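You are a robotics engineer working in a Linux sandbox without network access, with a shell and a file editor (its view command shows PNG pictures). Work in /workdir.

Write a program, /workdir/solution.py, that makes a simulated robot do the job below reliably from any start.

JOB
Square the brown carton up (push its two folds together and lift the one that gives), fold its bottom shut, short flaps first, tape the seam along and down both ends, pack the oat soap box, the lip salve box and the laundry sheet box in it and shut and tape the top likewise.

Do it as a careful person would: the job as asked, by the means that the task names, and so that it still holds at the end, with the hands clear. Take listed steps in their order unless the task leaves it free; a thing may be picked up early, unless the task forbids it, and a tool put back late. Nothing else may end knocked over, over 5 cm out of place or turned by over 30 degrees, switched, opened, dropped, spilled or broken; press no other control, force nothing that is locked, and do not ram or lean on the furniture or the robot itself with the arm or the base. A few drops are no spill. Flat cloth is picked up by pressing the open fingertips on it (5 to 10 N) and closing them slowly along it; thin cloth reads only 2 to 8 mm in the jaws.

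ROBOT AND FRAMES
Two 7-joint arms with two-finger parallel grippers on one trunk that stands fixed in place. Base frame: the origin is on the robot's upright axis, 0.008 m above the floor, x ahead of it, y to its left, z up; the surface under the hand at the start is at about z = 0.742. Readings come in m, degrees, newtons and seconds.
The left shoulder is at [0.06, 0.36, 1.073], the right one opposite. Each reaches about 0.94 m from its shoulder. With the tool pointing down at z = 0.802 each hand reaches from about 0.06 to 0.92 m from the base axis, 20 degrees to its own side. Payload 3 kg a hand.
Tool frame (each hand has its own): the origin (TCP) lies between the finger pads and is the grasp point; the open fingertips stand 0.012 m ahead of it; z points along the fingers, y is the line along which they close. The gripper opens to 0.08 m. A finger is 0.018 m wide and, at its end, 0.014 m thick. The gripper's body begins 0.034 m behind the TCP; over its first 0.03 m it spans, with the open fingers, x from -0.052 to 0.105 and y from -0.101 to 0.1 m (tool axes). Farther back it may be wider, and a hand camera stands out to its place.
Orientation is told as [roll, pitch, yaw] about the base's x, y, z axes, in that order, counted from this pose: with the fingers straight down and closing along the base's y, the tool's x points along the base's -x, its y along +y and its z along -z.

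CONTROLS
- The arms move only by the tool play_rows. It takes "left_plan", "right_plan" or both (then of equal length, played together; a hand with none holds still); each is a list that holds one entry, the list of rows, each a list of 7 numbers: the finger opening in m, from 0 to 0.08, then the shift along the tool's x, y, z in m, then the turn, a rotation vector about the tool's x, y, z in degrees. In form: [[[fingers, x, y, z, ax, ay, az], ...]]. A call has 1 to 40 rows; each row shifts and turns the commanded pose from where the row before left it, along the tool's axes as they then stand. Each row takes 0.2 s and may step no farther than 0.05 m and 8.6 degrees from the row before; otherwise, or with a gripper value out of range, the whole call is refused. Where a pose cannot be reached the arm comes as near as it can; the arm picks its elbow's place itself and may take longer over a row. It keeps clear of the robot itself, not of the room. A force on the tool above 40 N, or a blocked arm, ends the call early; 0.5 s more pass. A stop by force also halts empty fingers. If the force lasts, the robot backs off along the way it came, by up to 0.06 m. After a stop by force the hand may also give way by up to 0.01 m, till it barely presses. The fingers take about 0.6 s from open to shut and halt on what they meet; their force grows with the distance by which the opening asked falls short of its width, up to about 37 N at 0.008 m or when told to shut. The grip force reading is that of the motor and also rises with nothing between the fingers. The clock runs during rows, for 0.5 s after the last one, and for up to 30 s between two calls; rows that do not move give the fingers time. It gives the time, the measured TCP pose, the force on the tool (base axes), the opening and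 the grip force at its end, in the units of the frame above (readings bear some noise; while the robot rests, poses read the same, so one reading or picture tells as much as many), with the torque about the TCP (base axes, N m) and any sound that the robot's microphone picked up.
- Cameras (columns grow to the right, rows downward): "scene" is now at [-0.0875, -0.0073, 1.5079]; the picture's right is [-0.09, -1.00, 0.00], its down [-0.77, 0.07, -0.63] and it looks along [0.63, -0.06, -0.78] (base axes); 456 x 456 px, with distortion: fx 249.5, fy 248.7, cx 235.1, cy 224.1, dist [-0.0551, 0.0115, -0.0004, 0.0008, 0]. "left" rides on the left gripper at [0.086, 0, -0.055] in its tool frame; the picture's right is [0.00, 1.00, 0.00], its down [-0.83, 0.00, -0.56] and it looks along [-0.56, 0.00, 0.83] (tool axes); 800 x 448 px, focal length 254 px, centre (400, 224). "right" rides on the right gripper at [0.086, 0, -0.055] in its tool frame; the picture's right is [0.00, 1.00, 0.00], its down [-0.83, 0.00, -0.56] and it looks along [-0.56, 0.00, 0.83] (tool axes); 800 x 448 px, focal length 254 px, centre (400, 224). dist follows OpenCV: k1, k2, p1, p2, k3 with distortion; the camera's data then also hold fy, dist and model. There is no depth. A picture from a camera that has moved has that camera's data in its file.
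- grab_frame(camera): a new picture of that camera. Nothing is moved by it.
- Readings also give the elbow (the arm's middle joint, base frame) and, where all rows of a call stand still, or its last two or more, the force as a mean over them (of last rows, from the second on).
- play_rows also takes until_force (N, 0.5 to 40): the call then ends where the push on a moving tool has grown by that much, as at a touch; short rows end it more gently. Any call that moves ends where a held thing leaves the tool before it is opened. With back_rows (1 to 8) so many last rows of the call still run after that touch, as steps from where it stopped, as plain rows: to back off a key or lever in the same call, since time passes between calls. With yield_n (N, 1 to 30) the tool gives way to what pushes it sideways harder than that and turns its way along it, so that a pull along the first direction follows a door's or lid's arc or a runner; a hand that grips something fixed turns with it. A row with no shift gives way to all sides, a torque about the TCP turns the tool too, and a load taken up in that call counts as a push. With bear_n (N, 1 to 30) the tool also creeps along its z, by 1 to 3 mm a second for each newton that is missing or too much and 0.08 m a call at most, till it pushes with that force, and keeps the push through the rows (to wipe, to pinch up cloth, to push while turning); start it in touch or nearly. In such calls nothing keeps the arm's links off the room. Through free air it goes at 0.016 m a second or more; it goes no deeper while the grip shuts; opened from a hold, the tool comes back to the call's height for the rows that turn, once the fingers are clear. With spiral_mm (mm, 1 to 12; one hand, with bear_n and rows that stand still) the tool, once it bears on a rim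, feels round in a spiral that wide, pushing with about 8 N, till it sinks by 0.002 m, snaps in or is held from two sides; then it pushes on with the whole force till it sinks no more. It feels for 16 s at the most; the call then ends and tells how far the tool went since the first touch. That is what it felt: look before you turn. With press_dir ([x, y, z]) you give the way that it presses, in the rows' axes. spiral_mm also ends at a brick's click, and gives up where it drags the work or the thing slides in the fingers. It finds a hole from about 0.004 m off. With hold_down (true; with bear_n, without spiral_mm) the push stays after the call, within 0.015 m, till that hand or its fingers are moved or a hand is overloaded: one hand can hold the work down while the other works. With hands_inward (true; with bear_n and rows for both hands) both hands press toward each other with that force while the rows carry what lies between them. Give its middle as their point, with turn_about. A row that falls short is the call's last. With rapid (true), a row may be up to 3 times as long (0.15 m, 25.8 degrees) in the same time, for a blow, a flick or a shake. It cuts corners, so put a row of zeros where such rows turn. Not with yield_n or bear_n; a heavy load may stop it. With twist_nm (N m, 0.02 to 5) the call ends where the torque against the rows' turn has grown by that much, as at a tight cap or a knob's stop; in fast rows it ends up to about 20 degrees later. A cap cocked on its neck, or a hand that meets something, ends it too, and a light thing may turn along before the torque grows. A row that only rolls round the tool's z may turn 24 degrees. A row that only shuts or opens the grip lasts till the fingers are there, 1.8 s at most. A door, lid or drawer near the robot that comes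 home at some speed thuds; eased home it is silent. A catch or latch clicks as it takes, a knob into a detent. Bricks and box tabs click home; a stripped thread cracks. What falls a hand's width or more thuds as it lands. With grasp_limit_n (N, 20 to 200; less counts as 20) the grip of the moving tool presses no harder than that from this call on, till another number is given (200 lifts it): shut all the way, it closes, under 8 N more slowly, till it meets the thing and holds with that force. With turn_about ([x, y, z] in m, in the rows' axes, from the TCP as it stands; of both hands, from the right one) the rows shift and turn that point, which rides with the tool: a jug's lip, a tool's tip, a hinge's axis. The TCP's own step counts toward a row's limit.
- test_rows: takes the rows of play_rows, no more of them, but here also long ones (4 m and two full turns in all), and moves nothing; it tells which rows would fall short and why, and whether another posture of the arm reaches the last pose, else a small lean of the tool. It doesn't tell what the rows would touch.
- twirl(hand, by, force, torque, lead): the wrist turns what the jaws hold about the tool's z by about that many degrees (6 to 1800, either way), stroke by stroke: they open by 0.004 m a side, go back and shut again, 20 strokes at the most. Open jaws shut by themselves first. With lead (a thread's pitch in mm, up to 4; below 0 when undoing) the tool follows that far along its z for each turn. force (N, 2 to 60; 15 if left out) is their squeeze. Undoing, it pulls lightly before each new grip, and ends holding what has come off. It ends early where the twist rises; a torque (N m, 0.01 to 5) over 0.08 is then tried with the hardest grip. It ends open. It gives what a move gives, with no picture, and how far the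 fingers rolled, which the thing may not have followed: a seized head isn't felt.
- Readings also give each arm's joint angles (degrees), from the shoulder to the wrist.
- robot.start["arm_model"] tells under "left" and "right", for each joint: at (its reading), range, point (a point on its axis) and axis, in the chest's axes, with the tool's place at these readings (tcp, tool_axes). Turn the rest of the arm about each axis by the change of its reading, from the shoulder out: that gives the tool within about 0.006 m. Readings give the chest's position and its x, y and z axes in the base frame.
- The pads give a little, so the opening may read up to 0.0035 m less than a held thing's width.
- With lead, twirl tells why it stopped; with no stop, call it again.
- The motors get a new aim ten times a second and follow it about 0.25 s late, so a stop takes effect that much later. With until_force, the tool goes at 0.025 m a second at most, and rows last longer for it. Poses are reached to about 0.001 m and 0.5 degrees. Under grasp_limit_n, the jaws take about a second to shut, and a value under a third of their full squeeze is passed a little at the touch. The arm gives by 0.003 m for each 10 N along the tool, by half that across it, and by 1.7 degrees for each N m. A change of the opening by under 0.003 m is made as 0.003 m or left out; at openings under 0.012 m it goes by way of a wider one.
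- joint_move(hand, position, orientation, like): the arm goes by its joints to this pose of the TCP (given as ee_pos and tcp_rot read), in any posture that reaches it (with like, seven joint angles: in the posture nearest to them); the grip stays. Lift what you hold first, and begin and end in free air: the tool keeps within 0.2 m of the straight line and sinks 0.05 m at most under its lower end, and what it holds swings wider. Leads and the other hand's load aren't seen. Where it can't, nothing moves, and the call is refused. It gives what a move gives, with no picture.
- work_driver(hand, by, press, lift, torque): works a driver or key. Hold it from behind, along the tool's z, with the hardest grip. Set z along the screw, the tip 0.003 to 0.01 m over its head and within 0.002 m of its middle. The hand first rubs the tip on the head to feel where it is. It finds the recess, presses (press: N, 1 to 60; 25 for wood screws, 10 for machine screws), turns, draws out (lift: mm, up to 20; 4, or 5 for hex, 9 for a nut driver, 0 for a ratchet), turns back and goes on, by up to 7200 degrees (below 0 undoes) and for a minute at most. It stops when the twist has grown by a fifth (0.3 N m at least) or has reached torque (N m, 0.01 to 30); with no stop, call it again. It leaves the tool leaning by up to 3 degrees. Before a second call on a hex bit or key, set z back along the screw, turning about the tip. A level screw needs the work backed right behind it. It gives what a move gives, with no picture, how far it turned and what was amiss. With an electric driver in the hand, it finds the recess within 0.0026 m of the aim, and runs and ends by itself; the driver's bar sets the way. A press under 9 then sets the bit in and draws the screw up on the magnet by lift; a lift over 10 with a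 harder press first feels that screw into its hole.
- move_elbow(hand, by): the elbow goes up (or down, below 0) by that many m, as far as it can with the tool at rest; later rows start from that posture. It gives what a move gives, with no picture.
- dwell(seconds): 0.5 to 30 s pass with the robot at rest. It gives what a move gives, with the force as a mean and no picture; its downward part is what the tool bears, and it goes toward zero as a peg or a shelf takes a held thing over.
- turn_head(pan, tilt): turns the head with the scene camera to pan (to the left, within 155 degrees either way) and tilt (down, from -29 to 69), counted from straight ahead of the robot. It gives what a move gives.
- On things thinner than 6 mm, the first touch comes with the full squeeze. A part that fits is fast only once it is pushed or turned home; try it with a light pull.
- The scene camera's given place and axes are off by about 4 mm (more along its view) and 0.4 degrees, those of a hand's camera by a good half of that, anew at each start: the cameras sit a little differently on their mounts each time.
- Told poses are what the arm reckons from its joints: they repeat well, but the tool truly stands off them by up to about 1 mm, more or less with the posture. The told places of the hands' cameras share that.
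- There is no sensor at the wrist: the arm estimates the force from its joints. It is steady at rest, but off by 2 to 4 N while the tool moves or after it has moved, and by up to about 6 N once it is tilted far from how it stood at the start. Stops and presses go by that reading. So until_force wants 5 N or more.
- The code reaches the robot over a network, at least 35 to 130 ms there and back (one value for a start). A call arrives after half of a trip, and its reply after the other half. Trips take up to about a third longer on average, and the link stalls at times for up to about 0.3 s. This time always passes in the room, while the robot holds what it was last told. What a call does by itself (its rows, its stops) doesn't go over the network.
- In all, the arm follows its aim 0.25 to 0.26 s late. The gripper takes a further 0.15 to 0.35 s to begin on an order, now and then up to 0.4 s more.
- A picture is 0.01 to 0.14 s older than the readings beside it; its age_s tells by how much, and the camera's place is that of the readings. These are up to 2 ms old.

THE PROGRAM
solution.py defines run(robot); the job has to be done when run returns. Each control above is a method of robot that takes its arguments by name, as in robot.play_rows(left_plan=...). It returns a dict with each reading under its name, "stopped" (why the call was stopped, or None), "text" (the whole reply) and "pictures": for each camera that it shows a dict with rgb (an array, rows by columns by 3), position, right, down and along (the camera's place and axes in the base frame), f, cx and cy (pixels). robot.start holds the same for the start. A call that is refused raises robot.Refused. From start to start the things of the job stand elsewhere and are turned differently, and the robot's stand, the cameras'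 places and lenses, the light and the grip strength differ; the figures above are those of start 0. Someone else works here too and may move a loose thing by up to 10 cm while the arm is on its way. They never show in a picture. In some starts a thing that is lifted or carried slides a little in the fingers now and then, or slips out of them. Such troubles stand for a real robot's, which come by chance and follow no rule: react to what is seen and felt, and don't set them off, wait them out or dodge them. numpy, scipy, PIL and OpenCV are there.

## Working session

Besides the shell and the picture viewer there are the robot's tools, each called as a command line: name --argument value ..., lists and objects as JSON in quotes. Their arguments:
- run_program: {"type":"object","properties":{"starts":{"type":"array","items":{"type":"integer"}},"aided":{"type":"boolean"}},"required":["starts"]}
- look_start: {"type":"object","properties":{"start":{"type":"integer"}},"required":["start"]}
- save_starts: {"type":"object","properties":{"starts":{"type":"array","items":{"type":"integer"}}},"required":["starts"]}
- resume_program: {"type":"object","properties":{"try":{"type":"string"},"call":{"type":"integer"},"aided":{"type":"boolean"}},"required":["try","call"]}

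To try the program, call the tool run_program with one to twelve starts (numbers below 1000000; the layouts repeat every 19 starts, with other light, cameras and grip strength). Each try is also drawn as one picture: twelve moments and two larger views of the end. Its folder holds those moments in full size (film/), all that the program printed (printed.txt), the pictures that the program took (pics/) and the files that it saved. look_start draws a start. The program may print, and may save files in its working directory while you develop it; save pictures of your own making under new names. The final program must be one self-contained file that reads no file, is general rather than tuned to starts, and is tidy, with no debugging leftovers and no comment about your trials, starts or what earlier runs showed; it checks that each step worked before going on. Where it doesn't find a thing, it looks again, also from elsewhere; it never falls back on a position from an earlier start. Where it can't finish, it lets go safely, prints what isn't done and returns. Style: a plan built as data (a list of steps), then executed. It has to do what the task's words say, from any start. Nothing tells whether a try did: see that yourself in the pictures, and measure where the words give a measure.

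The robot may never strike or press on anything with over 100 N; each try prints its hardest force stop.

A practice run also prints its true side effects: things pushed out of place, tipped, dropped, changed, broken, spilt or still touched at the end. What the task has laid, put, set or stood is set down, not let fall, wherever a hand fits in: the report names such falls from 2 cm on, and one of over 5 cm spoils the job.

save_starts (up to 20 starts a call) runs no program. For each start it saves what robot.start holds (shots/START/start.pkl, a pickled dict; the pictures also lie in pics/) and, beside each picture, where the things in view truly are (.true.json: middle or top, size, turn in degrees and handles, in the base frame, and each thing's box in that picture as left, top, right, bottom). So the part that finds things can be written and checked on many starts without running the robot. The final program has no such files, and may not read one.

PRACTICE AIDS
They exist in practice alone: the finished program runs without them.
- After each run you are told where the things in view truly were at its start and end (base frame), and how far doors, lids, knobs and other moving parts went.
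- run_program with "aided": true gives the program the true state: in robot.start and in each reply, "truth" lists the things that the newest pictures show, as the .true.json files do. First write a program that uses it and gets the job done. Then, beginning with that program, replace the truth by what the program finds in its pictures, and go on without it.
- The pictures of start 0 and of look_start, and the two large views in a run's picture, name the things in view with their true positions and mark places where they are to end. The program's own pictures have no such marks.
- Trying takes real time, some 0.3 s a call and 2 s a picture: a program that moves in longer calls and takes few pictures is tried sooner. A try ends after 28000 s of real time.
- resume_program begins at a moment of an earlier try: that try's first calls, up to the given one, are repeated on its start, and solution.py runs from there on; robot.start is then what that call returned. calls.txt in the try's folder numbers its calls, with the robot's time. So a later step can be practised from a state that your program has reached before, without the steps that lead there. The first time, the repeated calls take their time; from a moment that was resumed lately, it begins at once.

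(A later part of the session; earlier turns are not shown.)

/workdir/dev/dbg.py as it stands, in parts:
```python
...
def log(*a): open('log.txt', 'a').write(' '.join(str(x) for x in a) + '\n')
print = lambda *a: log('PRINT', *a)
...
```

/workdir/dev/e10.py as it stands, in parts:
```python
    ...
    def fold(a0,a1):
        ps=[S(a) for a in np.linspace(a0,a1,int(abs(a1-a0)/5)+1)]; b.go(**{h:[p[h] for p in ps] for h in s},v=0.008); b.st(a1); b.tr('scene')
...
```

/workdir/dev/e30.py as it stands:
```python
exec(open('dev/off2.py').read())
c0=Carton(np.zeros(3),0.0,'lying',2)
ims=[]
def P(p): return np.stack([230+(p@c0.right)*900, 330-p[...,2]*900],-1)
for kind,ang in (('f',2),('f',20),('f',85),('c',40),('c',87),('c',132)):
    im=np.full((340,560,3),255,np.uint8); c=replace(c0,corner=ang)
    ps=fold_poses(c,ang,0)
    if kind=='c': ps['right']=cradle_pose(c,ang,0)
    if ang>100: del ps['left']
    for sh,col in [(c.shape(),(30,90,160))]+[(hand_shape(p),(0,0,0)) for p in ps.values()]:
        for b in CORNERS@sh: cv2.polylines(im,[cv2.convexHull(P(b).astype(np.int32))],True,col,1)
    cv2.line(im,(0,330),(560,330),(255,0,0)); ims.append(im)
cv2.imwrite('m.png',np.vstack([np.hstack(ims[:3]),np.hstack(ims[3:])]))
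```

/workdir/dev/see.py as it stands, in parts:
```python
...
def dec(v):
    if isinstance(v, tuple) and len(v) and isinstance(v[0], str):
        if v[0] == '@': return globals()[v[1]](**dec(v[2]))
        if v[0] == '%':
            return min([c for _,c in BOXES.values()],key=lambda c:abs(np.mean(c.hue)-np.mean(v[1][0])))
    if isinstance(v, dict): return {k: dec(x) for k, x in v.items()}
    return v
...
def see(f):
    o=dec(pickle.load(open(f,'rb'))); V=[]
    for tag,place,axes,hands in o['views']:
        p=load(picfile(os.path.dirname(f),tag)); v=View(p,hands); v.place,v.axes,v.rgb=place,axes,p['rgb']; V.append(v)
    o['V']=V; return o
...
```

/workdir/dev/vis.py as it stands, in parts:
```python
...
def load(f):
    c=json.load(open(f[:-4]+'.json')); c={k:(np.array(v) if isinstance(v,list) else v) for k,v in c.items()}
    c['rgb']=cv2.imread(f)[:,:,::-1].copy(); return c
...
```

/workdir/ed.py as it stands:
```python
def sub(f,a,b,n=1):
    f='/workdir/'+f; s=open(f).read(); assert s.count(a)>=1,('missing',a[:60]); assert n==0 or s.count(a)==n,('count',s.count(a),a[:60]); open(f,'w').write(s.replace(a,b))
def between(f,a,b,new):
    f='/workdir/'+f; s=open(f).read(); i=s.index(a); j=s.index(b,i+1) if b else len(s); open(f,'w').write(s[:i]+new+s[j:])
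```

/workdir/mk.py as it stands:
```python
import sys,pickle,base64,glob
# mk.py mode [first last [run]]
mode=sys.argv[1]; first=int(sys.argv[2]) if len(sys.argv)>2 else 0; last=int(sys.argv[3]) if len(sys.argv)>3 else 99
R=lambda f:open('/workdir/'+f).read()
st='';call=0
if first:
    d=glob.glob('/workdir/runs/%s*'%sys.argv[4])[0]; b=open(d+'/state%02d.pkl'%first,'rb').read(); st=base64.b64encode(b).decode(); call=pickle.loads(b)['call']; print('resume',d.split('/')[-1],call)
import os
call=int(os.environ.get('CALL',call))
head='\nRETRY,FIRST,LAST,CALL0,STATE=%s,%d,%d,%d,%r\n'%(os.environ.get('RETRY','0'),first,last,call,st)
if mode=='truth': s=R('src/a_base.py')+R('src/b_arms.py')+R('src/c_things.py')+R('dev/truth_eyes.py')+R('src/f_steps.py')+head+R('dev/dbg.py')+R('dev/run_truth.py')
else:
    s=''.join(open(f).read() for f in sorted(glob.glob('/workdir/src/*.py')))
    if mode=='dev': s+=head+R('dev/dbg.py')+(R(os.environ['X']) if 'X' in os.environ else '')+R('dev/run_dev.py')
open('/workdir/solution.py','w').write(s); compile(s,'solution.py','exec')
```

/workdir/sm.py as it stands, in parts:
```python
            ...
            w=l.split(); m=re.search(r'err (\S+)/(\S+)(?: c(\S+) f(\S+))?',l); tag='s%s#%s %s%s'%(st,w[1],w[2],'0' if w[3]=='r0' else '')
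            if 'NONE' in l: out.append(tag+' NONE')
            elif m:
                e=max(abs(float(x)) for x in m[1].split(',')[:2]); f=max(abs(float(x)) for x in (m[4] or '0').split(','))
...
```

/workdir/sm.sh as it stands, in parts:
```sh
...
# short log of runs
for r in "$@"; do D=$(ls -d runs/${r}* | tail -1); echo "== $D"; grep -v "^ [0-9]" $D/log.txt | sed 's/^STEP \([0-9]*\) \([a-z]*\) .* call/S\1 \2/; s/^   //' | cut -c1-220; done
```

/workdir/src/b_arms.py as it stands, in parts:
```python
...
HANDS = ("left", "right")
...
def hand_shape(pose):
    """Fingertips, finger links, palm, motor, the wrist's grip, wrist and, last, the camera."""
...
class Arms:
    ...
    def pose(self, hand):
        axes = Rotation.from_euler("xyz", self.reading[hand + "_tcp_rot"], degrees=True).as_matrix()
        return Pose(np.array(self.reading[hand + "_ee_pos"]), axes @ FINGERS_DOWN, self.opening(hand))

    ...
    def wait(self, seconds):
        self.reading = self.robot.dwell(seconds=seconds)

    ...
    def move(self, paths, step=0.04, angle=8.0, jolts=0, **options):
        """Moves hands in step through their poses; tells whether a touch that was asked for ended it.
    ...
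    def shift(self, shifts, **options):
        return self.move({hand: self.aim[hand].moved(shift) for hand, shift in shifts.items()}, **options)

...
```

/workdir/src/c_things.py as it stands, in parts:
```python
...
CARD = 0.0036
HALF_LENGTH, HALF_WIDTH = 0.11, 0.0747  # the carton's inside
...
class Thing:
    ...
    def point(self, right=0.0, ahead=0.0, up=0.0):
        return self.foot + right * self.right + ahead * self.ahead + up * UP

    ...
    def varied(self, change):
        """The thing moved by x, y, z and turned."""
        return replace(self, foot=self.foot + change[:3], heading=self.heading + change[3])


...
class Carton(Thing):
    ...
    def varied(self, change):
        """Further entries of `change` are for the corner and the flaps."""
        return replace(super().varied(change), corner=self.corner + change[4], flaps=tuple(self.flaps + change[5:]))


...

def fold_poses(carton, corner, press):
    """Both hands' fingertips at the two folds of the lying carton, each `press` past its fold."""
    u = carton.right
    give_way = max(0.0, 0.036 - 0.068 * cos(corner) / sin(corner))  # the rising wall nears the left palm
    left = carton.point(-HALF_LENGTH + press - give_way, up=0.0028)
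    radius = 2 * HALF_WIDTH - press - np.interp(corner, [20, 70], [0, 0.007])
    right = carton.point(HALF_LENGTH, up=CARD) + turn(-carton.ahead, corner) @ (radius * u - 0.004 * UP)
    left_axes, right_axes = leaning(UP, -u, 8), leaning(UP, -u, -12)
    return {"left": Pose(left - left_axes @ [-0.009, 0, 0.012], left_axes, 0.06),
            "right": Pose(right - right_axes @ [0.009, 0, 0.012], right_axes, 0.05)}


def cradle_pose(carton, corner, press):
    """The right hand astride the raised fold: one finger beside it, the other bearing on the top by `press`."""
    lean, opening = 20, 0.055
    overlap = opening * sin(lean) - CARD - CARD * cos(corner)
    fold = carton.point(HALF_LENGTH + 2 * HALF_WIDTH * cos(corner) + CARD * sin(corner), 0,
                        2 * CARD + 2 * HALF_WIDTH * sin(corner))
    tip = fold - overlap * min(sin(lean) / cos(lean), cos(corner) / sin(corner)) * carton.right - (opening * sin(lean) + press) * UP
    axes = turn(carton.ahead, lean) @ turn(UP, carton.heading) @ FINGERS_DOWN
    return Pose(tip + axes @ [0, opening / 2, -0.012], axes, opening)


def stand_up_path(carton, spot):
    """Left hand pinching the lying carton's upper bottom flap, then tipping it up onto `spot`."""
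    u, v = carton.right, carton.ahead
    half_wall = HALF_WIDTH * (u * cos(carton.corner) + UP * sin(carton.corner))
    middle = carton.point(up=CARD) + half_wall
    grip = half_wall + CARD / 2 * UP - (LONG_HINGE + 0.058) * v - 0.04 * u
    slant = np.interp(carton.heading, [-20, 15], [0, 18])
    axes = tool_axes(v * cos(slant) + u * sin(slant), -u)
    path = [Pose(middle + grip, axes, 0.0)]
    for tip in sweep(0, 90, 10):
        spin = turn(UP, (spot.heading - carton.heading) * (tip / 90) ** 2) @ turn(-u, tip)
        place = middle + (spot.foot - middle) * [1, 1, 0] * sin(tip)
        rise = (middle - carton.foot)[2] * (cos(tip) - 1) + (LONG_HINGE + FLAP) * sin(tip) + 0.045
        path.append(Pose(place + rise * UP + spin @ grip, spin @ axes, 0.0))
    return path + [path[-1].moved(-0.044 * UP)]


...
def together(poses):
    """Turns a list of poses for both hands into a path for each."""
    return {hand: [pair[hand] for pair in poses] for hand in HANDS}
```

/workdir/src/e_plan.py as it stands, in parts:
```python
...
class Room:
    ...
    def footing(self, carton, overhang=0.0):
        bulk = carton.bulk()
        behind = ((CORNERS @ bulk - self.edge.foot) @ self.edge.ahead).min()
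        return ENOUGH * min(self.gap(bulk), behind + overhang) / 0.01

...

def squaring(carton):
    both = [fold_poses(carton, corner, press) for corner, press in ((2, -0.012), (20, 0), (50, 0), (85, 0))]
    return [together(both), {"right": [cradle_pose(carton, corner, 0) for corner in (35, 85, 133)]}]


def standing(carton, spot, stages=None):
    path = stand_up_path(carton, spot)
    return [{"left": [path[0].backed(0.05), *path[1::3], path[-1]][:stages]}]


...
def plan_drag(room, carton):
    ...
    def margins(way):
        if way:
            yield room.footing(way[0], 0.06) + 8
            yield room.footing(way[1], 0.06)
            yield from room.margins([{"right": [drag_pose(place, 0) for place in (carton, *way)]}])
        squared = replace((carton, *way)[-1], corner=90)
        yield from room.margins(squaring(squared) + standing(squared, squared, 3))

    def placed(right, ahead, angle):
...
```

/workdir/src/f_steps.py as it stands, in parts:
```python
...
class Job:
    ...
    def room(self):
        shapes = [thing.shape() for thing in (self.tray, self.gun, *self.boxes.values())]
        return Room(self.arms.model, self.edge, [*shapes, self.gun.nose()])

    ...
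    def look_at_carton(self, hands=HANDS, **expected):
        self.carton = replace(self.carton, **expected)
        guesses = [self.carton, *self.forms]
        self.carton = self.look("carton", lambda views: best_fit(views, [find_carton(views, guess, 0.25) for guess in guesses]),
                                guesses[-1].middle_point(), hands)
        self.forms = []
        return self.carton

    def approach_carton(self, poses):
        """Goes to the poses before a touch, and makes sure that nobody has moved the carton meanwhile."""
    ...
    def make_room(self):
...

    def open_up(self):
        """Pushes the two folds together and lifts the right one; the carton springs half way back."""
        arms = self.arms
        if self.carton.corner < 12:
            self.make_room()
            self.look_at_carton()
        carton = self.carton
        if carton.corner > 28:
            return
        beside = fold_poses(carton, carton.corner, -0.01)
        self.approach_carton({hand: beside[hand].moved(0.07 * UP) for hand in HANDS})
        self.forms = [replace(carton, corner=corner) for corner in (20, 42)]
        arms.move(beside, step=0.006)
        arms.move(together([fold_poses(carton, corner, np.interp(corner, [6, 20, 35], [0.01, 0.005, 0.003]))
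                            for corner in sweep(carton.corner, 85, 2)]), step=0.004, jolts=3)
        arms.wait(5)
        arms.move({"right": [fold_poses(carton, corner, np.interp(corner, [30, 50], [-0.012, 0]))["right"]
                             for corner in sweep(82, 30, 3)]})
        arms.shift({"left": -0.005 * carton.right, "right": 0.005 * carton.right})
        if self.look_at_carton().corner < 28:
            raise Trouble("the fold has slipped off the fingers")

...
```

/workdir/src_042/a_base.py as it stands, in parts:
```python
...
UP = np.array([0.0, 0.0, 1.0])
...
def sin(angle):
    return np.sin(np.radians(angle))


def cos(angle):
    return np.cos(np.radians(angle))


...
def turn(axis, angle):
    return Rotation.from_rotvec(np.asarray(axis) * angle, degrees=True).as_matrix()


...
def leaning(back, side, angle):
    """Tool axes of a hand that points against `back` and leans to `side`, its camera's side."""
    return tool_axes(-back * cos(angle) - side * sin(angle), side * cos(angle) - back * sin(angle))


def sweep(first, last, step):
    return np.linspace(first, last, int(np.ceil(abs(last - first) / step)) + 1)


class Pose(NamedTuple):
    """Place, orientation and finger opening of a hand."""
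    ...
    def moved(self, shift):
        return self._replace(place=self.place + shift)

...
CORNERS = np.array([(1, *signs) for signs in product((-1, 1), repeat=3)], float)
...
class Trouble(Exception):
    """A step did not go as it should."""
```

```bash
cd /workdir && python3 - <<'E'
from ed import *
between('src/c_things.py','def fold_poses','def cradle_pose','''def stop_pose(carton, corner, press):
    """The left fingertips at the lying carton's left fold; as the wall rises, they climb it and lean away from it."""
    height = np.interp(corner, [40, 80], [0.0032, 0.058])
    wall = max(0.0, height - CARD - CARD * cos(corner)) * cos(corner) / sin(corner) - CARD * sin(corner)
    axes = leaning(UP, -carton.right, max(8, corner - 52))
    return Pose(carton.point(-HALF_LENGTH + wall + press, up=height) - axes @ [-0.009, 0, 0.012], axes, 0.06)


def lift_pose(carton, corner, press):
    """The edges of the right fingertips in the crease of the right fold."""
    crease = carton.point(HALF_LENGTH, up=CARD) + turn(-carton.ahead, corner) @ (
        (2 * HALF_WIDTH - press) * carton.right - 0.001 * UP)
    axes = leaning(UP, -carton.right, -12)
    return Pose(crease - axes @ [0.009, 0, 0.012], axes, 0.05)


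def fold_poses(carton, corner, press):
    return {"left": stop_pose(carton, corner, press), "right": lift_pose(carton, corner, press)}


''')
between('src/f_steps.py','    def open_up','    def stand_up','''    def touch_table(self, hand):
        """Lowers the fingertips onto the table; tells how much higher than reckoned this arm finds it."""
        arms, start = self.arms, self.arms.aim[hand]
        if not arms.shift({hand: -0.02 * UP}, step=0.0015, until_force=6):
            raise Trouble("the table is not felt where it was seen")
        lowest = (CORNERS @ hand_shape(arms.pose(hand)))[..., 2].min()
        arms.move({hand: start})
        return (lowest - self.table) * UP

    def open_up(self):
        """Pushes the two folds together and lifts the right one; the carton springs half way back."""
        arms = self.arms
        if self.carton.corner < 10:
            self.make_room()
            self.look_at_carton()
        carton = self.carton
        if carton.corner > 15:
            return
        beside = fold_poses(carton, carton.corner, -0.01)
        self.approach_carton({hand: beside[hand].moved(0.07 * UP) for hand in HANDS})
        arms.move({hand: beside[hand].moved(0.005 * UP) for hand in HANDS}, step=0.01)
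        errors = {hand: self.touch_table(hand) for hand in HANDS}

        def path(corners, presses):
            return together([{hand: pose.moved(errors[hand]) for hand, pose in fold_poses(carton, corner, np.interp(corner, *presses)).items()}
                             for corner in corners])

        self.forms = [replace(carton, corner=25)]
        arms.move(path([carton.corner], ([0], [-0.01])), step=0.002)
        arms.move(path(sweep(carton.corner, 70, 2), ([6, 20, 35], [0.01, 0.005, 0.003])), step=0.004)
        arms.wait(3)
        arms.move({"right": path(sweep(67, 16, 3), ([16, 36], [-0.012, 0]))["right"]})
        if self.look_at_carton().corner < 15:
            raise Trouble("the fold has slipped off the fingers")

    def square_up(self):
        """Held well past square, the creases give, so that it springs back no farther than square."""
        arms, carton = self.arms, self.carton

        def cradle(corner):
            return cradle_pose(carton, corner, np.interp(corner, [68, 82, 105, 130], [-0.003, 0.006, 0.006, 0.001]))

        first = min(carton.corner, 75)
        beside = {"left": stop_pose(carton, first, -0.012), "right": cradle_pose(carton, first, -0.005).moved(0.015 * carton.right)}
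        self.approach_carton({hand: beside[hand].moved(0.06 * UP) for hand in HANDS})
        self.forms = [replace(carton, corner=corner) for corner in (45, 65, 88)]
        arms.move(beside, step=0.008)
        arms.move(together([{"left": stop_pose(carton, corner, 0.001), "right": cradle(corner)} for corner in sweep(first, 88, 2)]), step=0.006)
        left = arms.aim["left"]
        arms.move({"left": [left.moved(0.02 * UP - 0.03 * carton.right), left.moved(0.2 * UP - 0.15 * carton.right)]}, step=0.02)
        arms.move({"right": [cradle(corner) for corner in sweep(90, 132, 2)]})
        arms.wait(10)
        arms.move({"right": [cradle_pose(carton, corner, np.interp(corner, [90, 120], [-0.004, 0])) for corner in sweep(129, 78, 3)]})
        if abs(self.look_at_carton().corner - 90) > 12:
            raise Trouble("the carton does not stay square")

''')
between('src/e_plan.py','def squaring','def standing','''def squaring(carton):
    cradled = [{"left": stop_pose(carton, corner, 0), "right": cradle_pose(carton, corner, 0)} for corner in (22, 60, 88)]
    return [together([fold_poses(carton, corner, press) for corner, press in ((2, -0.012), (20, 0), (70, 0))]),
            together(cradled), {"right": [cradle_pose(carton, 133, 0)]}]
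''')
sub('src/e_plan.py','''        squared = replace((carton, *way)[-1], corner=90)
''','''        squared = replace((carton, *way)[-1], corner=90)
        yield room.footing(squared.varied(np.append(-0.04 * squared.right, np.zeros(6))), 0.06)
''')
E
cat >> dev/run_dev.py <<'E'
_tt = _Job.touch_table
def _touch(s, hand):
    r = _tt(s, hand); log('%s touch %s %.1f' % ('NOTE' if abs(r[2]) > 0.002 else '  ', hand, 1000 * r[2])); return r
_Job.touch_table = _touch
E
sed -i "s/ps=fold_poses(c,ang,0)/ps=fold_poses(c,min(ang,88),0)/; s/('f',85)/('f',70)/; s/('c',40)/('c',22)/" dev/e30.py; OMP_NUM_THREADS=1 python3 dev/e30.py; RETRY=1 python3 mk.py dev 0 4
```

```text
(no output)
```

View /workdir/m.png

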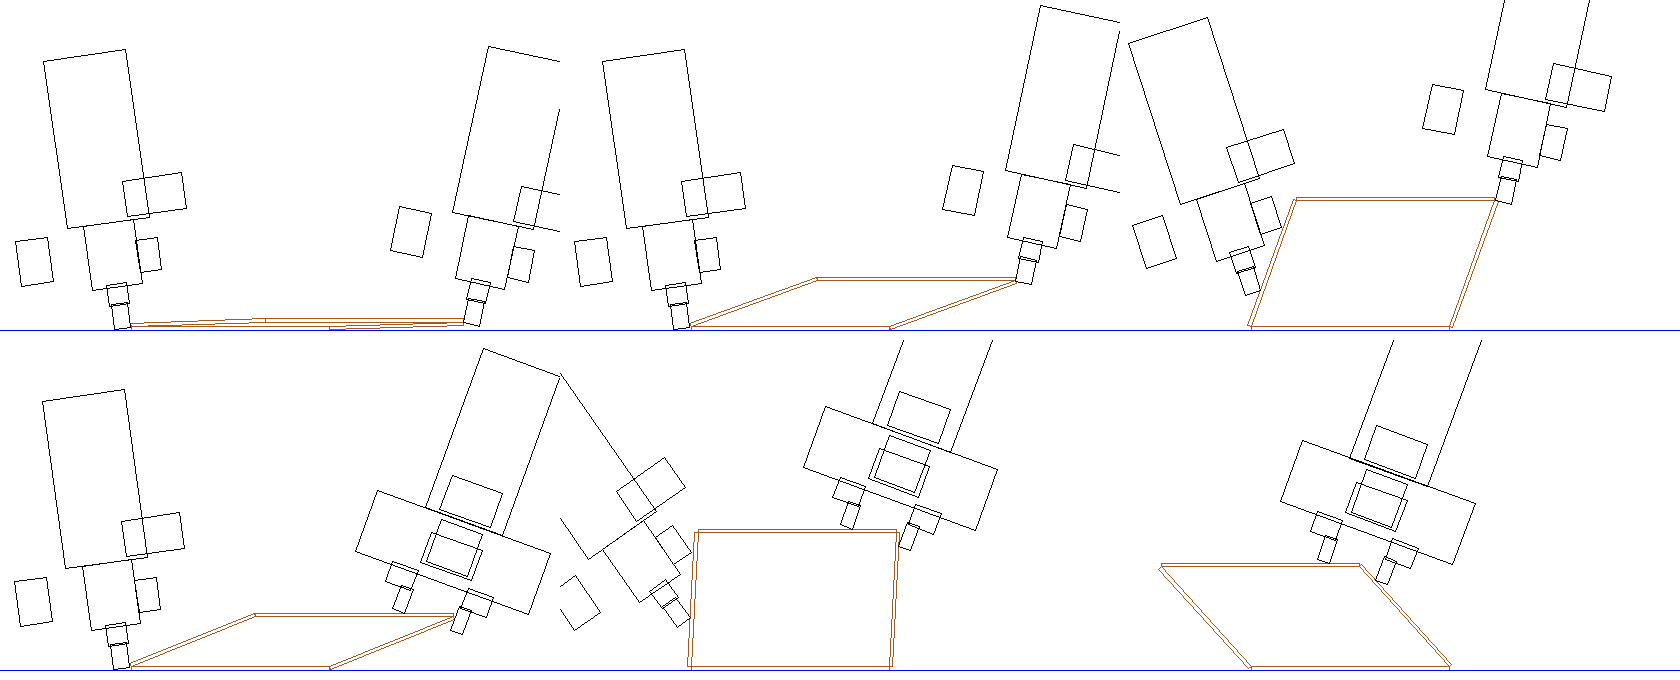

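```bash
cd /workdir && sed -i 's/max(8, corner - 52)/max(8, corner - 50)/' src/c_things.py && python3 mk.py dev 0 4
```

```text
(no output)
```

run_program --starts '[3,5,11,13]'

```text
start 3: the program ran to its end; ended at 129 s after 63 calls; force stops 0; side effects: none; picture: runs/044_start3/film.png
truly, at the start (base frame, m): brown carton middle [0.717, -0.083, 0.745], turned -78.0 degrees; oat soap box middle [0.715, 0.175, 0.763], turned 25.0 degrees; brown carton inside top [0.674, -0.093, 0.822], turned -78.0 degrees; lip salve box middle [0.685, 0.254, 0.758], turned 16.0 degrees; laundry sheet box middle [0.657, 0.329, 0.762], turned 23.0 degrees; brown carton front bottom flap middle [0.63, -0.102, 0.745], turned to 0.0 degrees (shut 90.0, open 0.0); brown carton back bottom flap middle [0.661, -0.248, 0.754], turned to 0.0 degrees (shut 90.0, open 0.0); brown carton left bottom flap middle [0.627, -0.067, 0.751], turned to 0.0 degrees (shut 90.0, open 0.0); brown carton back wall middle [0.748, -0.23, 0.754], turned to 178.0 degrees (shut 90.0, open 0.0); brown carton left wall middle [0.71, -0.049, 0.751], turned to 2.0 degrees (shut 90.0, open 0.0); toiletries tray middle [0.687, 0.25, 0.748], turned 21.0 degrees; brown carton front top flap middle [0.804, -0.065, 0.745], turned to 0.0 degrees (shut 90.0, open 0.0); brown carton left top flap middle [0.793, -0.031, 0.751], turned to 0.0 degrees (shut 90.0, open 0.0); brown carton back top flap middle [0.835, -0.212, 0.754], turned to 0.0 degrees (shut 90.0, open 0.0)
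truly, at the end (base frame, m): brown carton middle [0.695, -0.093, 0.745], turned -78.0 degrees; oat soap box middle [0.715, 0.175, 0.763], turned 25.0 degrees; lip salve box middle [0.685, 0.254, 0.758], turned 16.0 degrees; laundry sheet box middle [0.657, 0.329, 0.762], turned 23.0 degrees; brown carton back wall middle [0.697, -0.1, 0.898], turned to 93.0 degrees (shut 90.0, open 0.0); brown carton back bottom flap middle [0.61, -0.119, 0.898], turned to 0.1 degrees (shut 90.0, open 0.0); brown carton back top flap middle [0.783, -0.082, 0.898], turned to 0.1 degrees (shut 90.0, open 0.0); brown carton right wall middle [0.719, -0.206, 0.822], turned to 87.0 degrees (shut 90.0, open 0.0); brown carton left wall middle [0.673, 0.013, 0.822], turned to 87.0 degrees (shut 90.0, open 0.0); brown carton left bottom flap middle [0.59, -0.005, 0.822], turned to 0.1 degrees (shut 90.0, open 0.0); brown carton right bottom flap middle [0.636, -0.224, 0.822], turned to 0.0 degrees (shut 90.0, open 0.0); brown carton right top flap middle [0.802, -0.189, 0.822], turned to 0.0 degrees (shut 90.0, open 0.0); brown carton left top flap middle [0.756, 0.03, 0.822], turned to 0.1 degrees (shut 90.0, open 0.0); brown carton front bottom flap middle [0.608, -0.111, 0.745], turned to 0.2 degrees (shut 90.0, open 0.0); brown carton front top flap middle [0.782, -0.075, 0.745], turned to 0.1 degrees (shut 90.0, open 0.0)
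truly, parts that move: brown carton front bottom flap turns from 90 (shut) to 0 (open) degrees: 0 at the start, 0 to 0.2 on the way, 0.2 at the end; brown carton back bottom flap turns from 90 (shut) to 0 (open) degrees: 0 at the start, 0 to 0.1 on the way, 0.1 at the end; brown carton left bottom flap turns from 90 (shut) to 0 (open) degrees: 0 at the start, 0 to 0.1 on the way, 0.1 at the end; brown carton back wall turns from 90 (shut) to 0 (open) degrees: 178 at the start, 48.5 to 178 on the way, 93 at the end; brown carton left wall turns from 90 (shut) to 0 (open) degrees: 2 at the start, 2 to 131.5 on the way, 87 at the end; brown carton front top flap turns from 90 (shut) to 0 (open) degrees: 0 at the start, 0 to 0.1 on the way, 0.1 at the end; brown carton left top flap turns from 90 (shut) to 0 (open) degrees: 0 at the start, 0 to 0.1 on the way, 0.1 at the end; brown carton back top flap turns from 90 (shut) to 0 (open) degrees: 0 at the start, 0 to 0.1 on the way, 0.1 at the end

start 5: the program ran to its end; ended at 155 s after 71 calls; force stops 0; side effects: none; picture: runs/044_start5/film.png
truly, at the start (base frame, m): brown carton middle [0.559, -0.047, 0.759], turned -98.0 degrees; oat soap box middle [0.609, 0.208, 0.778], turned 47.0 degrees; brown carton inside top [0.515, -0.041, 0.836], turned -98.0 degrees; lip salve box middle [0.551, 0.269, 0.773], turned 38.0 degrees; laundry sheet box middle [0.496, 0.328, 0.777], turned 45.0 degrees; brown carton back top flap middle [0.625, -0.208, 0.769], turned to 0.0 degrees (shut 90.0, open 0.0); brown carton back wall middle [0.537, -0.195, 0.769], turned to 178.0 degrees (shut 90.0, open 0.0); toiletries tray middle [0.554, 0.266, 0.763], turned 43.0 degrees; brown carton front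 top flap middle [0.647, -0.06, 0.759], turned to 0.0 degrees (shut 90.0, open 0.0); brown carton back bottom flap middle [0.45, -0.183, 0.769], turned to 0.0 degrees (shut 90.0, open 0.0); brown carton left top flap middle [0.648, -0.024, 0.766], turned to 0.0 degrees (shut 90.0, open 0.0); brown carton left wall middle [0.564, -0.012, 0.766], turned to 2.0 degrees (shut 90.0, open 0.0); brown carton front bottom flap middle [0.471, -0.034, 0.759], turned to 0.0 degrees (shut 90.0, open 0.0); brown carton left bottom flap middle [0.48, 0.0, 0.766], turned to 0.0 degrees (shut 90.0, open 0.0); red tape gun middle [0.587, -0.444, 0.787], turned -13.0 degrees; carton leaflet middle [0.923, -0.048, 0.89], turned -95.0 degrees
truly, at the end (base frame, m): brown carton middle [0.519, -0.074, 0.759], turned -88.0 degrees; oat soap box middle [0.609, 0.208, 0.778], turned 47.0 degrees; lip salve box middle [0.551, 0.269, 0.773], turned 38.0 degrees; laundry sheet box middle [0.496, 0.328, 0.777], turned 45.0 degrees; brown carton back bottom flap middle [0.431, -0.084, 0.913], turned to 0.0 degrees (shut 90.0, open 0.0); brown carton back wall middle [0.52, -0.081, 0.913], turned to 92.6 degrees (shut 90.0, open 0.0); brown carton back top flap middle [0.608, -0.078, 0.913], turned to 0.0 degrees (shut 90.0, open 0.0); brown carton left bottom flap middle [0.43, 0.031, 0.836], turned to 0.1 degrees (shut 90.0, open 0.0); brown carton right wall middle [0.524, -0.189, 0.836], turned to 87.4 degrees (shut 90.0, open 0.0); brown carton left wall middle [0.515, 0.034, 0.836], turned to 87.4 degrees (shut 90.0, open 0.0); brown carton right top flap middle [0.609, -0.186, 0.836], turned to 0.0 degrees (shut 90.0, open 0.0); brown carton right bottom flap middle [0.439, -0.193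, 0.836], turned to 0.0 degrees (shut 90.0, open 0.0); brown carton left top flap middle [0.6, 0.037, 0.836], turned to 0.1 degrees (shut 90.0, open 0.0); brown carton front bottom flap middle [0.431, -0.078, 0.759], turned to 0.1 degrees (shut 90.0, open 0.0); brown carton front top flap middle [0.608, -0.071, 0.759], turned to 0.0 degrees (shut 90.0, open 0.0)
truly, parts that move: brown carton back top flap turns from 90 (shut) to 0 (open) degrees: 0 at the start, 0 to 0 on the way, 0 at the end; brown carton back wall turns from 90 (shut) to 0 (open) degrees: 178 at the start, 48.2 to 178 on the way, 92.6 at the end; brown carton front top flap turns from 90 (shut) to 0 (open) degrees: 0 at the start, 0 to 0 on the way, 0 at the end; brown carton back bottom flap turns from 90 (shut) to 0 (open) degrees: 0 at the start, 0 to 0 on the way, 0 at the end; brown carton left top flap turns from 90 (shut) to 0 (open) degrees: 0 at the start, 0 to 0.1 on the way, 0.1 at the end; brown carton left wall turns from 90 (shut) to 0 (open) degrees: 2 at the start, 2 to 131.8 on the way, 87.4 at the end; brown carton front bottom flap turns from 90 (shut) to 0 (open) degrees: 0 at the start, 0 to 0.1 on the way, 0.1 at the end; brown carton left bottom flap turns from 90 (shut) to 0 (open) degrees: 0 at the start, 0 to 0.1 on the way, 0.1 at the end

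start 11: the program ran to its end; ended at 135 s after 64 calls; force stops 0; side effects: none; picture: runs/044_start11/film.png
truly, at the start (base frame, m): brown carton middle [0.704, -0.12, 0.758], turned -83.0 degrees; oat soap box middle [0.656, 0.107, 0.776], turned -55.0 degrees; brown carton inside top [0.66, -0.126, 0.834], turned -83.0 degrees; lip salve box middle [0.729, 0.15, 0.771], turned -64.0 degrees; laundry sheet box middle [0.798, 0.191, 0.775], turned -57.0 degrees; brown carton back bottom flap middle [0.635, -0.28, 0.767], turned to 0.0 degrees (shut 90.0, open 0.0); brown carton back wall middle [0.723, -0.269, 0.767], turned to 178.0 degrees (shut 90.0, open 0.0); brown carton front bottom flap middle [0.616, -0.131, 0.758], turned to 0.0 degrees (shut 90.0, open 0.0); brown carton left bottom flap middle [0.616, -0.096, 0.764], turned to 0.0 degrees (shut 90.0, open 0.0); brown carton left wall middle [0.7, -0.085, 0.764], turned to 2.0 degrees (shut 90.0, open 0.0); brown carton back top flap middle [0.811, -0.258, 0.767], turned to 0.0 degrees (shut 90.0, open 0.0); toiletries tray middle [0.725, 0.148, 0.761], turned -59.0 degrees; brown carton front top flap middle [0.793, -0.109, 0.758], turned to 0.0 degrees (shut 90.0, open 0.0); brown carton left top flap middle [0.784, -0.075, 0.764], turned to 0.0 degrees (shut 90.0, open 0.0); red tape gun middle [0.768, -0.561, 0.785], turned -5.0 degrees
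truly, at the end (base frame, m): brown carton middle [0.643, -0.185, 0.758], turned -83.0 degrees; oat soap box middle [0.656, 0.107, 0.776], turned -55.0 degrees; lip salve box middle [0.729, 0.15, 0.771], turned -64.0 degrees; laundry sheet box middle [0.798, 0.191, 0.775], turned -57.0 degrees; brown carton back bottom flap middle [0.556, -0.203, 0.911], turned to 0.0 degrees (shut 90.0, open 0.0); brown carton back wall middle [0.644, -0.192, 0.911], turned to 92.7 degrees (shut 90.0, open 0.0); brown carton back top flap middle [0.732, -0.181, 0.911], turned to 0.0 degrees (shut 90.0, open 0.0); brown carton left bottom flap middle [0.545, -0.088, 0.835], turned to 0.1 degrees (shut 90.0, open 0.0); brown carton right wall middle [0.657, -0.3, 0.834], turned to 87.3 degrees (shut 90.0, open 0.0); brown carton left wall middle [0.63, -0.078, 0.835], turned to 87.3 degrees (shut 90.0, open 0.0); brown carton right top flap middle [0.741, -0.289, 0.834], turned to 0.0 degrees (shut 90.0, open 0.0); brown carton right bottom flap middle [0.573, -0.31, 0.834], turned to 0.0 degrees (shut 90.0, open 0.0); brown carton left top flap middle [0.714, -0.067, 0.835], turned to 0.1 degrees (shut 90.0, open 0.0); brown carton front bottom flap middle [0.555, -0.196, 0.758], turned to 0.0 degrees (shut 90.0, open 0.0); brown carton front top flap middle [0.731, -0.175, 0.758], turned to 0.0 degrees (shut 90.0, open 0.0)
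truly, parts that move: brown carton back bottom flap turns from 90 (shut) to 0 (open) degrees: 0 at the start, 0 to 0 on the way, 0 at the end; brown carton back wall turns from 90 (shut) to 0 (open) degrees: 178 at the start, 48.3 to 178 on the way, 92.7 at the end; brown carton front bottom flap turns from 90 (shut) to 0 (open) degrees: 0 at the start, 0 to 0 on the way, 0 at the end; brown carton left bottom flap turns from 90 (shut) to 0 (open) degrees: 0 at the start, 0 to 0.1 on the way, 0.1 at the end; brown carton left wall turns from 90 (shut) to 0 (open) degrees: 2 at the start, 2 to 131.7 on the way, 87.3 at the end; brown carton back top flap turns from 90 (shut) to 0 (open) degrees: 0 at the start, 0 to 0 on the way, 0 at the end; brown carton front top flap turns from 90 (shut) to 0 (open) degrees: 0 at the start, 0 to 0 on the way, 0 at the end; brown carton left top flap turns from 90 (shut) to 0 (open) degrees: 0 at the start, 0 to 0.1 on the way, 0.1 at the end

start 13: the program ran to its end; ended at 137 s after 62 calls; force stops 0; side effects: none; picture: runs/044_start13/film.png
truly, at the start (base frame, m): brown carton middle [0.707, -0.277, 0.753], turned -109.0 degrees; oat soap box middle [0.794, -0.029, 0.771], turned 61.0 degrees; brown carton inside top [0.665, -0.262, 0.83], turned -109.0 degrees; lip salve box middle [0.723, 0.016, 0.766], turned 52.0 degrees; laundry sheet box middle [0.656, 0.059, 0.77], turned 59.0 degrees; brown carton back bottom flap middle [0.575, -0.39, 0.762], turned to 0.0 degrees (shut 90.0, open 0.0); brown carton back wall middle [0.659, -0.419, 0.762], turned to 178.0 degrees (shut 90.0, open 0.0); toiletries tray middle [0.727, 0.014, 0.756], turned 57.0 degrees; brown carton front bottom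 flap middle [0.623, -0.248, 0.753], turned to 0.0 degrees (shut 90.0, open 0.0); brown carton left bottom flap middle [0.638, -0.216, 0.759], turned to 0.0 degrees (shut 90.0, open 0.0); brown carton back top flap middle [0.744, -0.447, 0.762], turned to 0.0 degrees (shut 90.0, open 0.0); brown carton left wall middle [0.719, -0.243, 0.759], turned to 2.0 degrees (shut 90.0, open 0.0); brown carton front top flap middle [0.792, -0.305, 0.753], turned to 0.0 degrees (shut 90.0, open 0.0); brown carton left top flap middle [0.799, -0.27, 0.759], turned to 0.0 degrees (shut 90.0, open 0.0); red tape gun middle [0.639, -0.671, 0.78], turned -14.0 degrees
truly, at the end (base frame, m): brown carton middle [0.64, -0.288, 0.753], turned -99.0 degrees; oat soap box middle [0.794, -0.029, 0.771], turned 61.0 degrees; lip salve box middle [0.723, 0.016, 0.766], turned 52.0 degrees; laundry sheet box middle [0.656, 0.059, 0.77], turned 59.0 degrees; brown carton back bottom flap middle [0.551, -0.281, 0.906], turned to 0.0 degrees (shut 90.0, open 0.0); brown carton back wall middle [0.639, -0.295, 0.906], turned to 92.7 degrees (shut 90.0, open 0.0); brown carton back top flap middle [0.726, -0.309, 0.906], turned to 0.0 degrees (shut 90.0, open 0.0); brown carton left bottom flap middle [0.573, -0.168, 0.83], turned to 0.1 degrees (shut 90.0, open 0.0); brown carton right top flap middle [0.705, -0.416, 0.829], turned to 0.0 degrees (shut 90.0, open 0.0); brown carton right wall middle [0.621, -0.402, 0.83], turned to 87.3 degrees (shut 90.0, open 0.0); brown carton left wall middle [0.657, -0.181, 0.83], turned to 87.3 degrees (shut 90.0, open 0.0); brown carton right bottom flap middle [0.537, -0.388, 0.829], turned to 0.0 degrees (shut 90.0, open 0.0); brown carton left top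 flap middle [0.741, -0.195, 0.83], turned to 0.1 degrees (shut 90.0, open 0.0); brown carton front bottom flap middle [0.552, -0.274, 0.753], turned to 0.0 degrees (shut 90.0, open 0.0); brown carton front top flap middle [0.727, -0.303, 0.753], turned to 0.0 degrees (shut 90.0, open 0.0)
truly, parts that move: brown carton back bottom flap turns from 90 (shut) to 0 (open) degrees: 0 at the start, 0 to 0 on the way, 0 at the end; brown carton back wall turns from 90 (shut) to 0 (open) degrees: 178 at the start, 48.2 to 178 on the way, 92.7 at the end; brown carton front bottom flap turns from 90 (shut) to 0 (open) degrees: 0 at the start, 0 to 0 on the way, 0 at the end; brown carton left bottom flap turns from 90 (shut) to 0 (open) degrees: 0 at the start, 0 to 0.1 on the way, 0.1 at the end; brown carton back top flap turns from 90 (shut) to 0 (open) degrees: 0 at the start, 0 to 0 on the way, 0 at the end; brown carton left wall turns from 90 (shut) to 0 (open) degrees: 2 at the start, 2 to 131.8 on the way, 87.3 at the end; brown carton front top flap turns from 90 (shut) to 0 (open) degrees: 0 at the start, 0 to 0 on the way, 0 at the end; brown carton left top flap turns from 90 (shut) to 0 (open) degrees: 0 at the start, 0 to 0.1 on the way, 0.1 at the end
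```

```bash
cd /workdir && python3 sm.py 044; grep -h touch runs/044*/log.txt | tr '\n' ' '; for s in 3 13; do echo; grep -A60 "touch right" runs/044_start$s/log.txt | sed 's/ q [-0-9,]*//g' | grep -v "^ [0-9]* t[0-9]*$" | cut -c1-120 | head -24; done
```

```text
== 044_start11 s2#13 box NONE | s3#47 carton NONE | s4#64 carton NONE | s4#64 carton NONE
== 044_start13 s2#11 box NONE | s3#45 carton NONE | s4#62 carton NONE
== 044_start3 s2#12 box NONE | s3#46 carton NONE | s4#63 carton NONE | s4#63 carton NONE
== 044_start5 s2#12 gun NONE | s2#15 box NONE | s3#54 carton NONE | s4#71 carton NONE | s4#71 carton NONE
   touch left 1.1    touch right -0.4    touch left -0.1    touch right -0.2    touch left -0.5    touch right -0.5    touch left -0.1    touch right 0.1 
   touch right -0.5
 36 t49 | l 668,42,757 F -1,0,2 w60.1 | r 753,-362,762 F -2,-0,2 w49.9
 37 t58 | l 669,33,756 F -5,4,4 w60.1 | r 746,-324,844 F 1,-5,2 w49.9
 38 t65 | l 672,22,795 F -3,4,-0 w60.1 | r 733,-259,899 F -0,-7,12 w49.9
 39 t68 | r 733,-259,899 F -1,-7,12 w49.9
 40 t73 | r 753,-358,800 F -0,-0,3 w49.9
 41 t75 | l 672,20,1014 F -0,-1,1 w60.1 | r 753,-358,1014 F -2,-0,4 w49.9
 44 t82 | l 642,-36,1122 F -0,-0,2 w80.1 | r 733,-286,1121 F -2,0,2 w80.1
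   SEE 46 carton r0.25 NONE 
   SEE 46 carton r0.25 (695,-94,744) 12.0 lyi c30.5 f0,0,0,0 q0.85,0.90
STEP 4 square the carton up call 46 t82
 49 t88 | l 667,37,818 F -1,-0,3 w60.1 | r 742,-319,894 F -1,-2,3 w55.0
   SEE 51 carton r0 (694,-95,744) 12.6 lyi c31.2 f0,0,0,0 q0.83,0.80
 52 t91 | l 667,37,759 F 0,-3,2 w60.1 | r 742,-318,834 F -1,-1,2 w55.0
 53 t98 | l 668,29,806 F -2,0,-1 w60.1 | r 716,-190,902 F -2,-4,13 w57.2
 54 t101 | l 636,175,1006 F -2,-1,-0 w60.1 | r 715,-189,902 F -0,-2,12 w57.2
 55 t106 | r 696,-99,865 F -1,-0,5 w55.4
 57 t120 | r 720,-212,903 F -2,-0,3 w55.0
 58 t122 | l 638,174,1014 F -2,-1,-0 w60.1 | r 720,-211,1014 F -1,-3,0 w55.0
 61 t128 | l 628,20,1153 F 0,-1,2 w80.1 | r 718,-229,1153 F -0,-1,2 w80.1
   SEE 63 carton r0.25 NONE 
   SEE 63 carton r0.25 NONE 
   SEE 63 carton r0.25 (695,-92,744) 11.7 lyi c87.2 f0,0,0,0 q0.80,0.98
   SEE 63 carton r0.25 (695,-92,744) 11.7 lyi c87.2 f0,0,0,0 q0.80,0.98

   touch right -0.2
 35 t53 | l 662,-151,765 F 1,1,1 w60.0 | r 599,-558,769 F -1,-1,-1 w50.0
 36 t62 | l 662,-160,764 F 2,6,-2 w60.0 | r 605,-519,852 F -2,-8,-1 w50.0
 37 t69 | l 660,-170,803 F 2,7,-1 w60.0 | r 616,-455,906 F -1,-9,9 w49.8
 38 t73 | l 660,-170,804 F 2,7,-1 w60.0 | r 616,-455,906 F -2,-8,9 w49.8
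 39 t77 | r 599,-554,808 F -2,-1,0 w50.0
 40 t80 | l 624,-143,1022 F 0,-1,2 w60.0 | r 599,-554,1020 F -1,0,-0 w50.0
 43 t89 | l 565,-230,1129 F 0,1,-1 w80.0 | r 655,-480,1129 F -1,0,-1 w80.0
   SEE 45 carton r0.25 NONE 
   SEE 45 carton r0.25 (639,-290,751) -9.3 lyi c32.1 f0,0,0,0 q0.89,0.88
STEP 4 square the carton up call 45 t89
 48 t96 | l 662,-157,825 F 3,-1,0 w60.0 | r 603,-514,904 F -1,-1,-3 w55.0
   SEE 50 carton r0 (639,-289,751) -8.8 lyi c30.9 f0,0,0,0 q0.90,0.75
 51 t99 | l 661,-157,766 F 1,-1,2 w60.0 | r 603,-514,845 F -1,-1,-1 w55.0
 52 t106 | l 660,-166,815 F 1,2,1 w60.0 | r 624,-387,910 F -5,-5,11 w56.6
 53 t109 | l 684,-18,1014 F 1,-1,-2 w60.0 | r 625,-386,910 F -2,-4,9 w56.6
 54 t114 | r 638,-296,872 F -1,1,-0 w55.3
 56 t129 | r 619,-408,911 F -2,-0,-2 w55.0
 57 t130 | l 684,-19,1022 F 1,-1,-2 w60.0 | r 619,-408,1021 F -2,-2,0 w55.0
 60 t137 | l 572,-176,1161 F 2,1,0 w80.0 | r 662,-424,1161 F -1,-3,-2 w80.0
   SEE 62 carton r0.25 NONE 
   SEE 62 carton r0.25 (640,-289,751) -9.7 lyi c87.6 f0,0,0,0 q0.85,0.93
   SEE 62 carton r0.25 (640,-290,751) -9.7 lyi c87.9 f0,0,0,0 q0.85,0.91
   SEE 62 carton r0.25 (640,-290,751) -9.7 lyi c87.9 f0,0,0,0 q0.85,0.91
```

```bash
cd /workdir && python3 - <<'E'
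from ed import *
sub('src/f_steps.py','[-0.003, 0.006, 0.006, 0.001]','[-0.003, 0.008, 0.008, 0.001]')
sub('src/f_steps.py','sweep(90, 132, 2)','sweep(90, 134, 2)')
sub('src/f_steps.py','sweep(129, 78, 3)','sweep(131, 80, 3)')
sub('sm.py',"if 'NONE' in l: out.append(tag+' NONE')","if 'NONE' in l:\n                if st!='2' and all('NONE' in x for x in L if x.startswith('   SEE %s %s'%(w[1],w[2]))) and tag+' NONE' not in out: out.append(tag+' NONE')")
sub('sm.py',"            elif m:\n","            elif m and l==max((x for x in L if x.startswith('   SEE %s %s'%(w[1],w[2])) and 'NONE' not in x),key=lambda x:x==l if w[2]=='box' else sum(map(float,x.split(' q')[-1].split(',')))):\n")
E
cat > dev/e32.py <<'E'
exec(open('dev/see.py').read())
for f in sorted(glob.glob('runs/04*/see*_carton*.pkl')+glob.glob('runs/03[7-9]*/see*_carton*.pkl')):
    o=dec(pickle.load(open(f,'rb'))); g=o['guess']
    if o['args'][0] and o['true'] and g.flaps[0] not in (0,90) and max(g.flaps[2:])<20:
        print(f[5:],g.stance[:3],np.round(g.flaps[:2]),'true',np.round(o['true'].flaps[:2]),'found',o['found'] and np.round(o['found'].flaps[:2]))
E
python3 dev/e32.py; du -sh runs; df -h . | tail -1
```

```text
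037_start2/see053_carton14.pkl inv [88 88] true [88. 88.] found [88. 88.]
037_start2/see201_carton38.pkl upr [88 88] true [86. 87.] found [ 89. 109.]
042_start11/see075_carton19.pkl inv [88 88] true [-7. 35.] found [109.  78.]
042_start11/see081_carton21.pkl inv [109.  78.] true [-7. 35.] found [111.  35.]
042_start11/see087_carton22.pkl inv [111.  35.] true [-7. 35.] found [115.  34.]
042_start11/see095_carton24.pkl inv [115.  34.] true [-7. 35.] found [119.  33.]
042_start11/see108_carton25.pkl inv [119.  33.] true [-7. 35.] found [121.  33.]
042_start13/see052_carton18.pkl inv [88 88] true [87. 87.] found [86. 87.]
043_start11/see126_carton28.pkl inv [88 88] true [90. 86.] found [88. 84.]
043_start3/see105_carton24.pkl inv [88 88] true [86. 88.] found [86. 88.]
697M	runs
/dev/vda        252G  2.3G   79G   3% /
```

```bash
cd /workdir && OMP_NUM_THREADS=1 python3 dev/see.py 037_start2:201 042_start11:75 043_start11:126 043_start3:105
```

```text
(no output)
```

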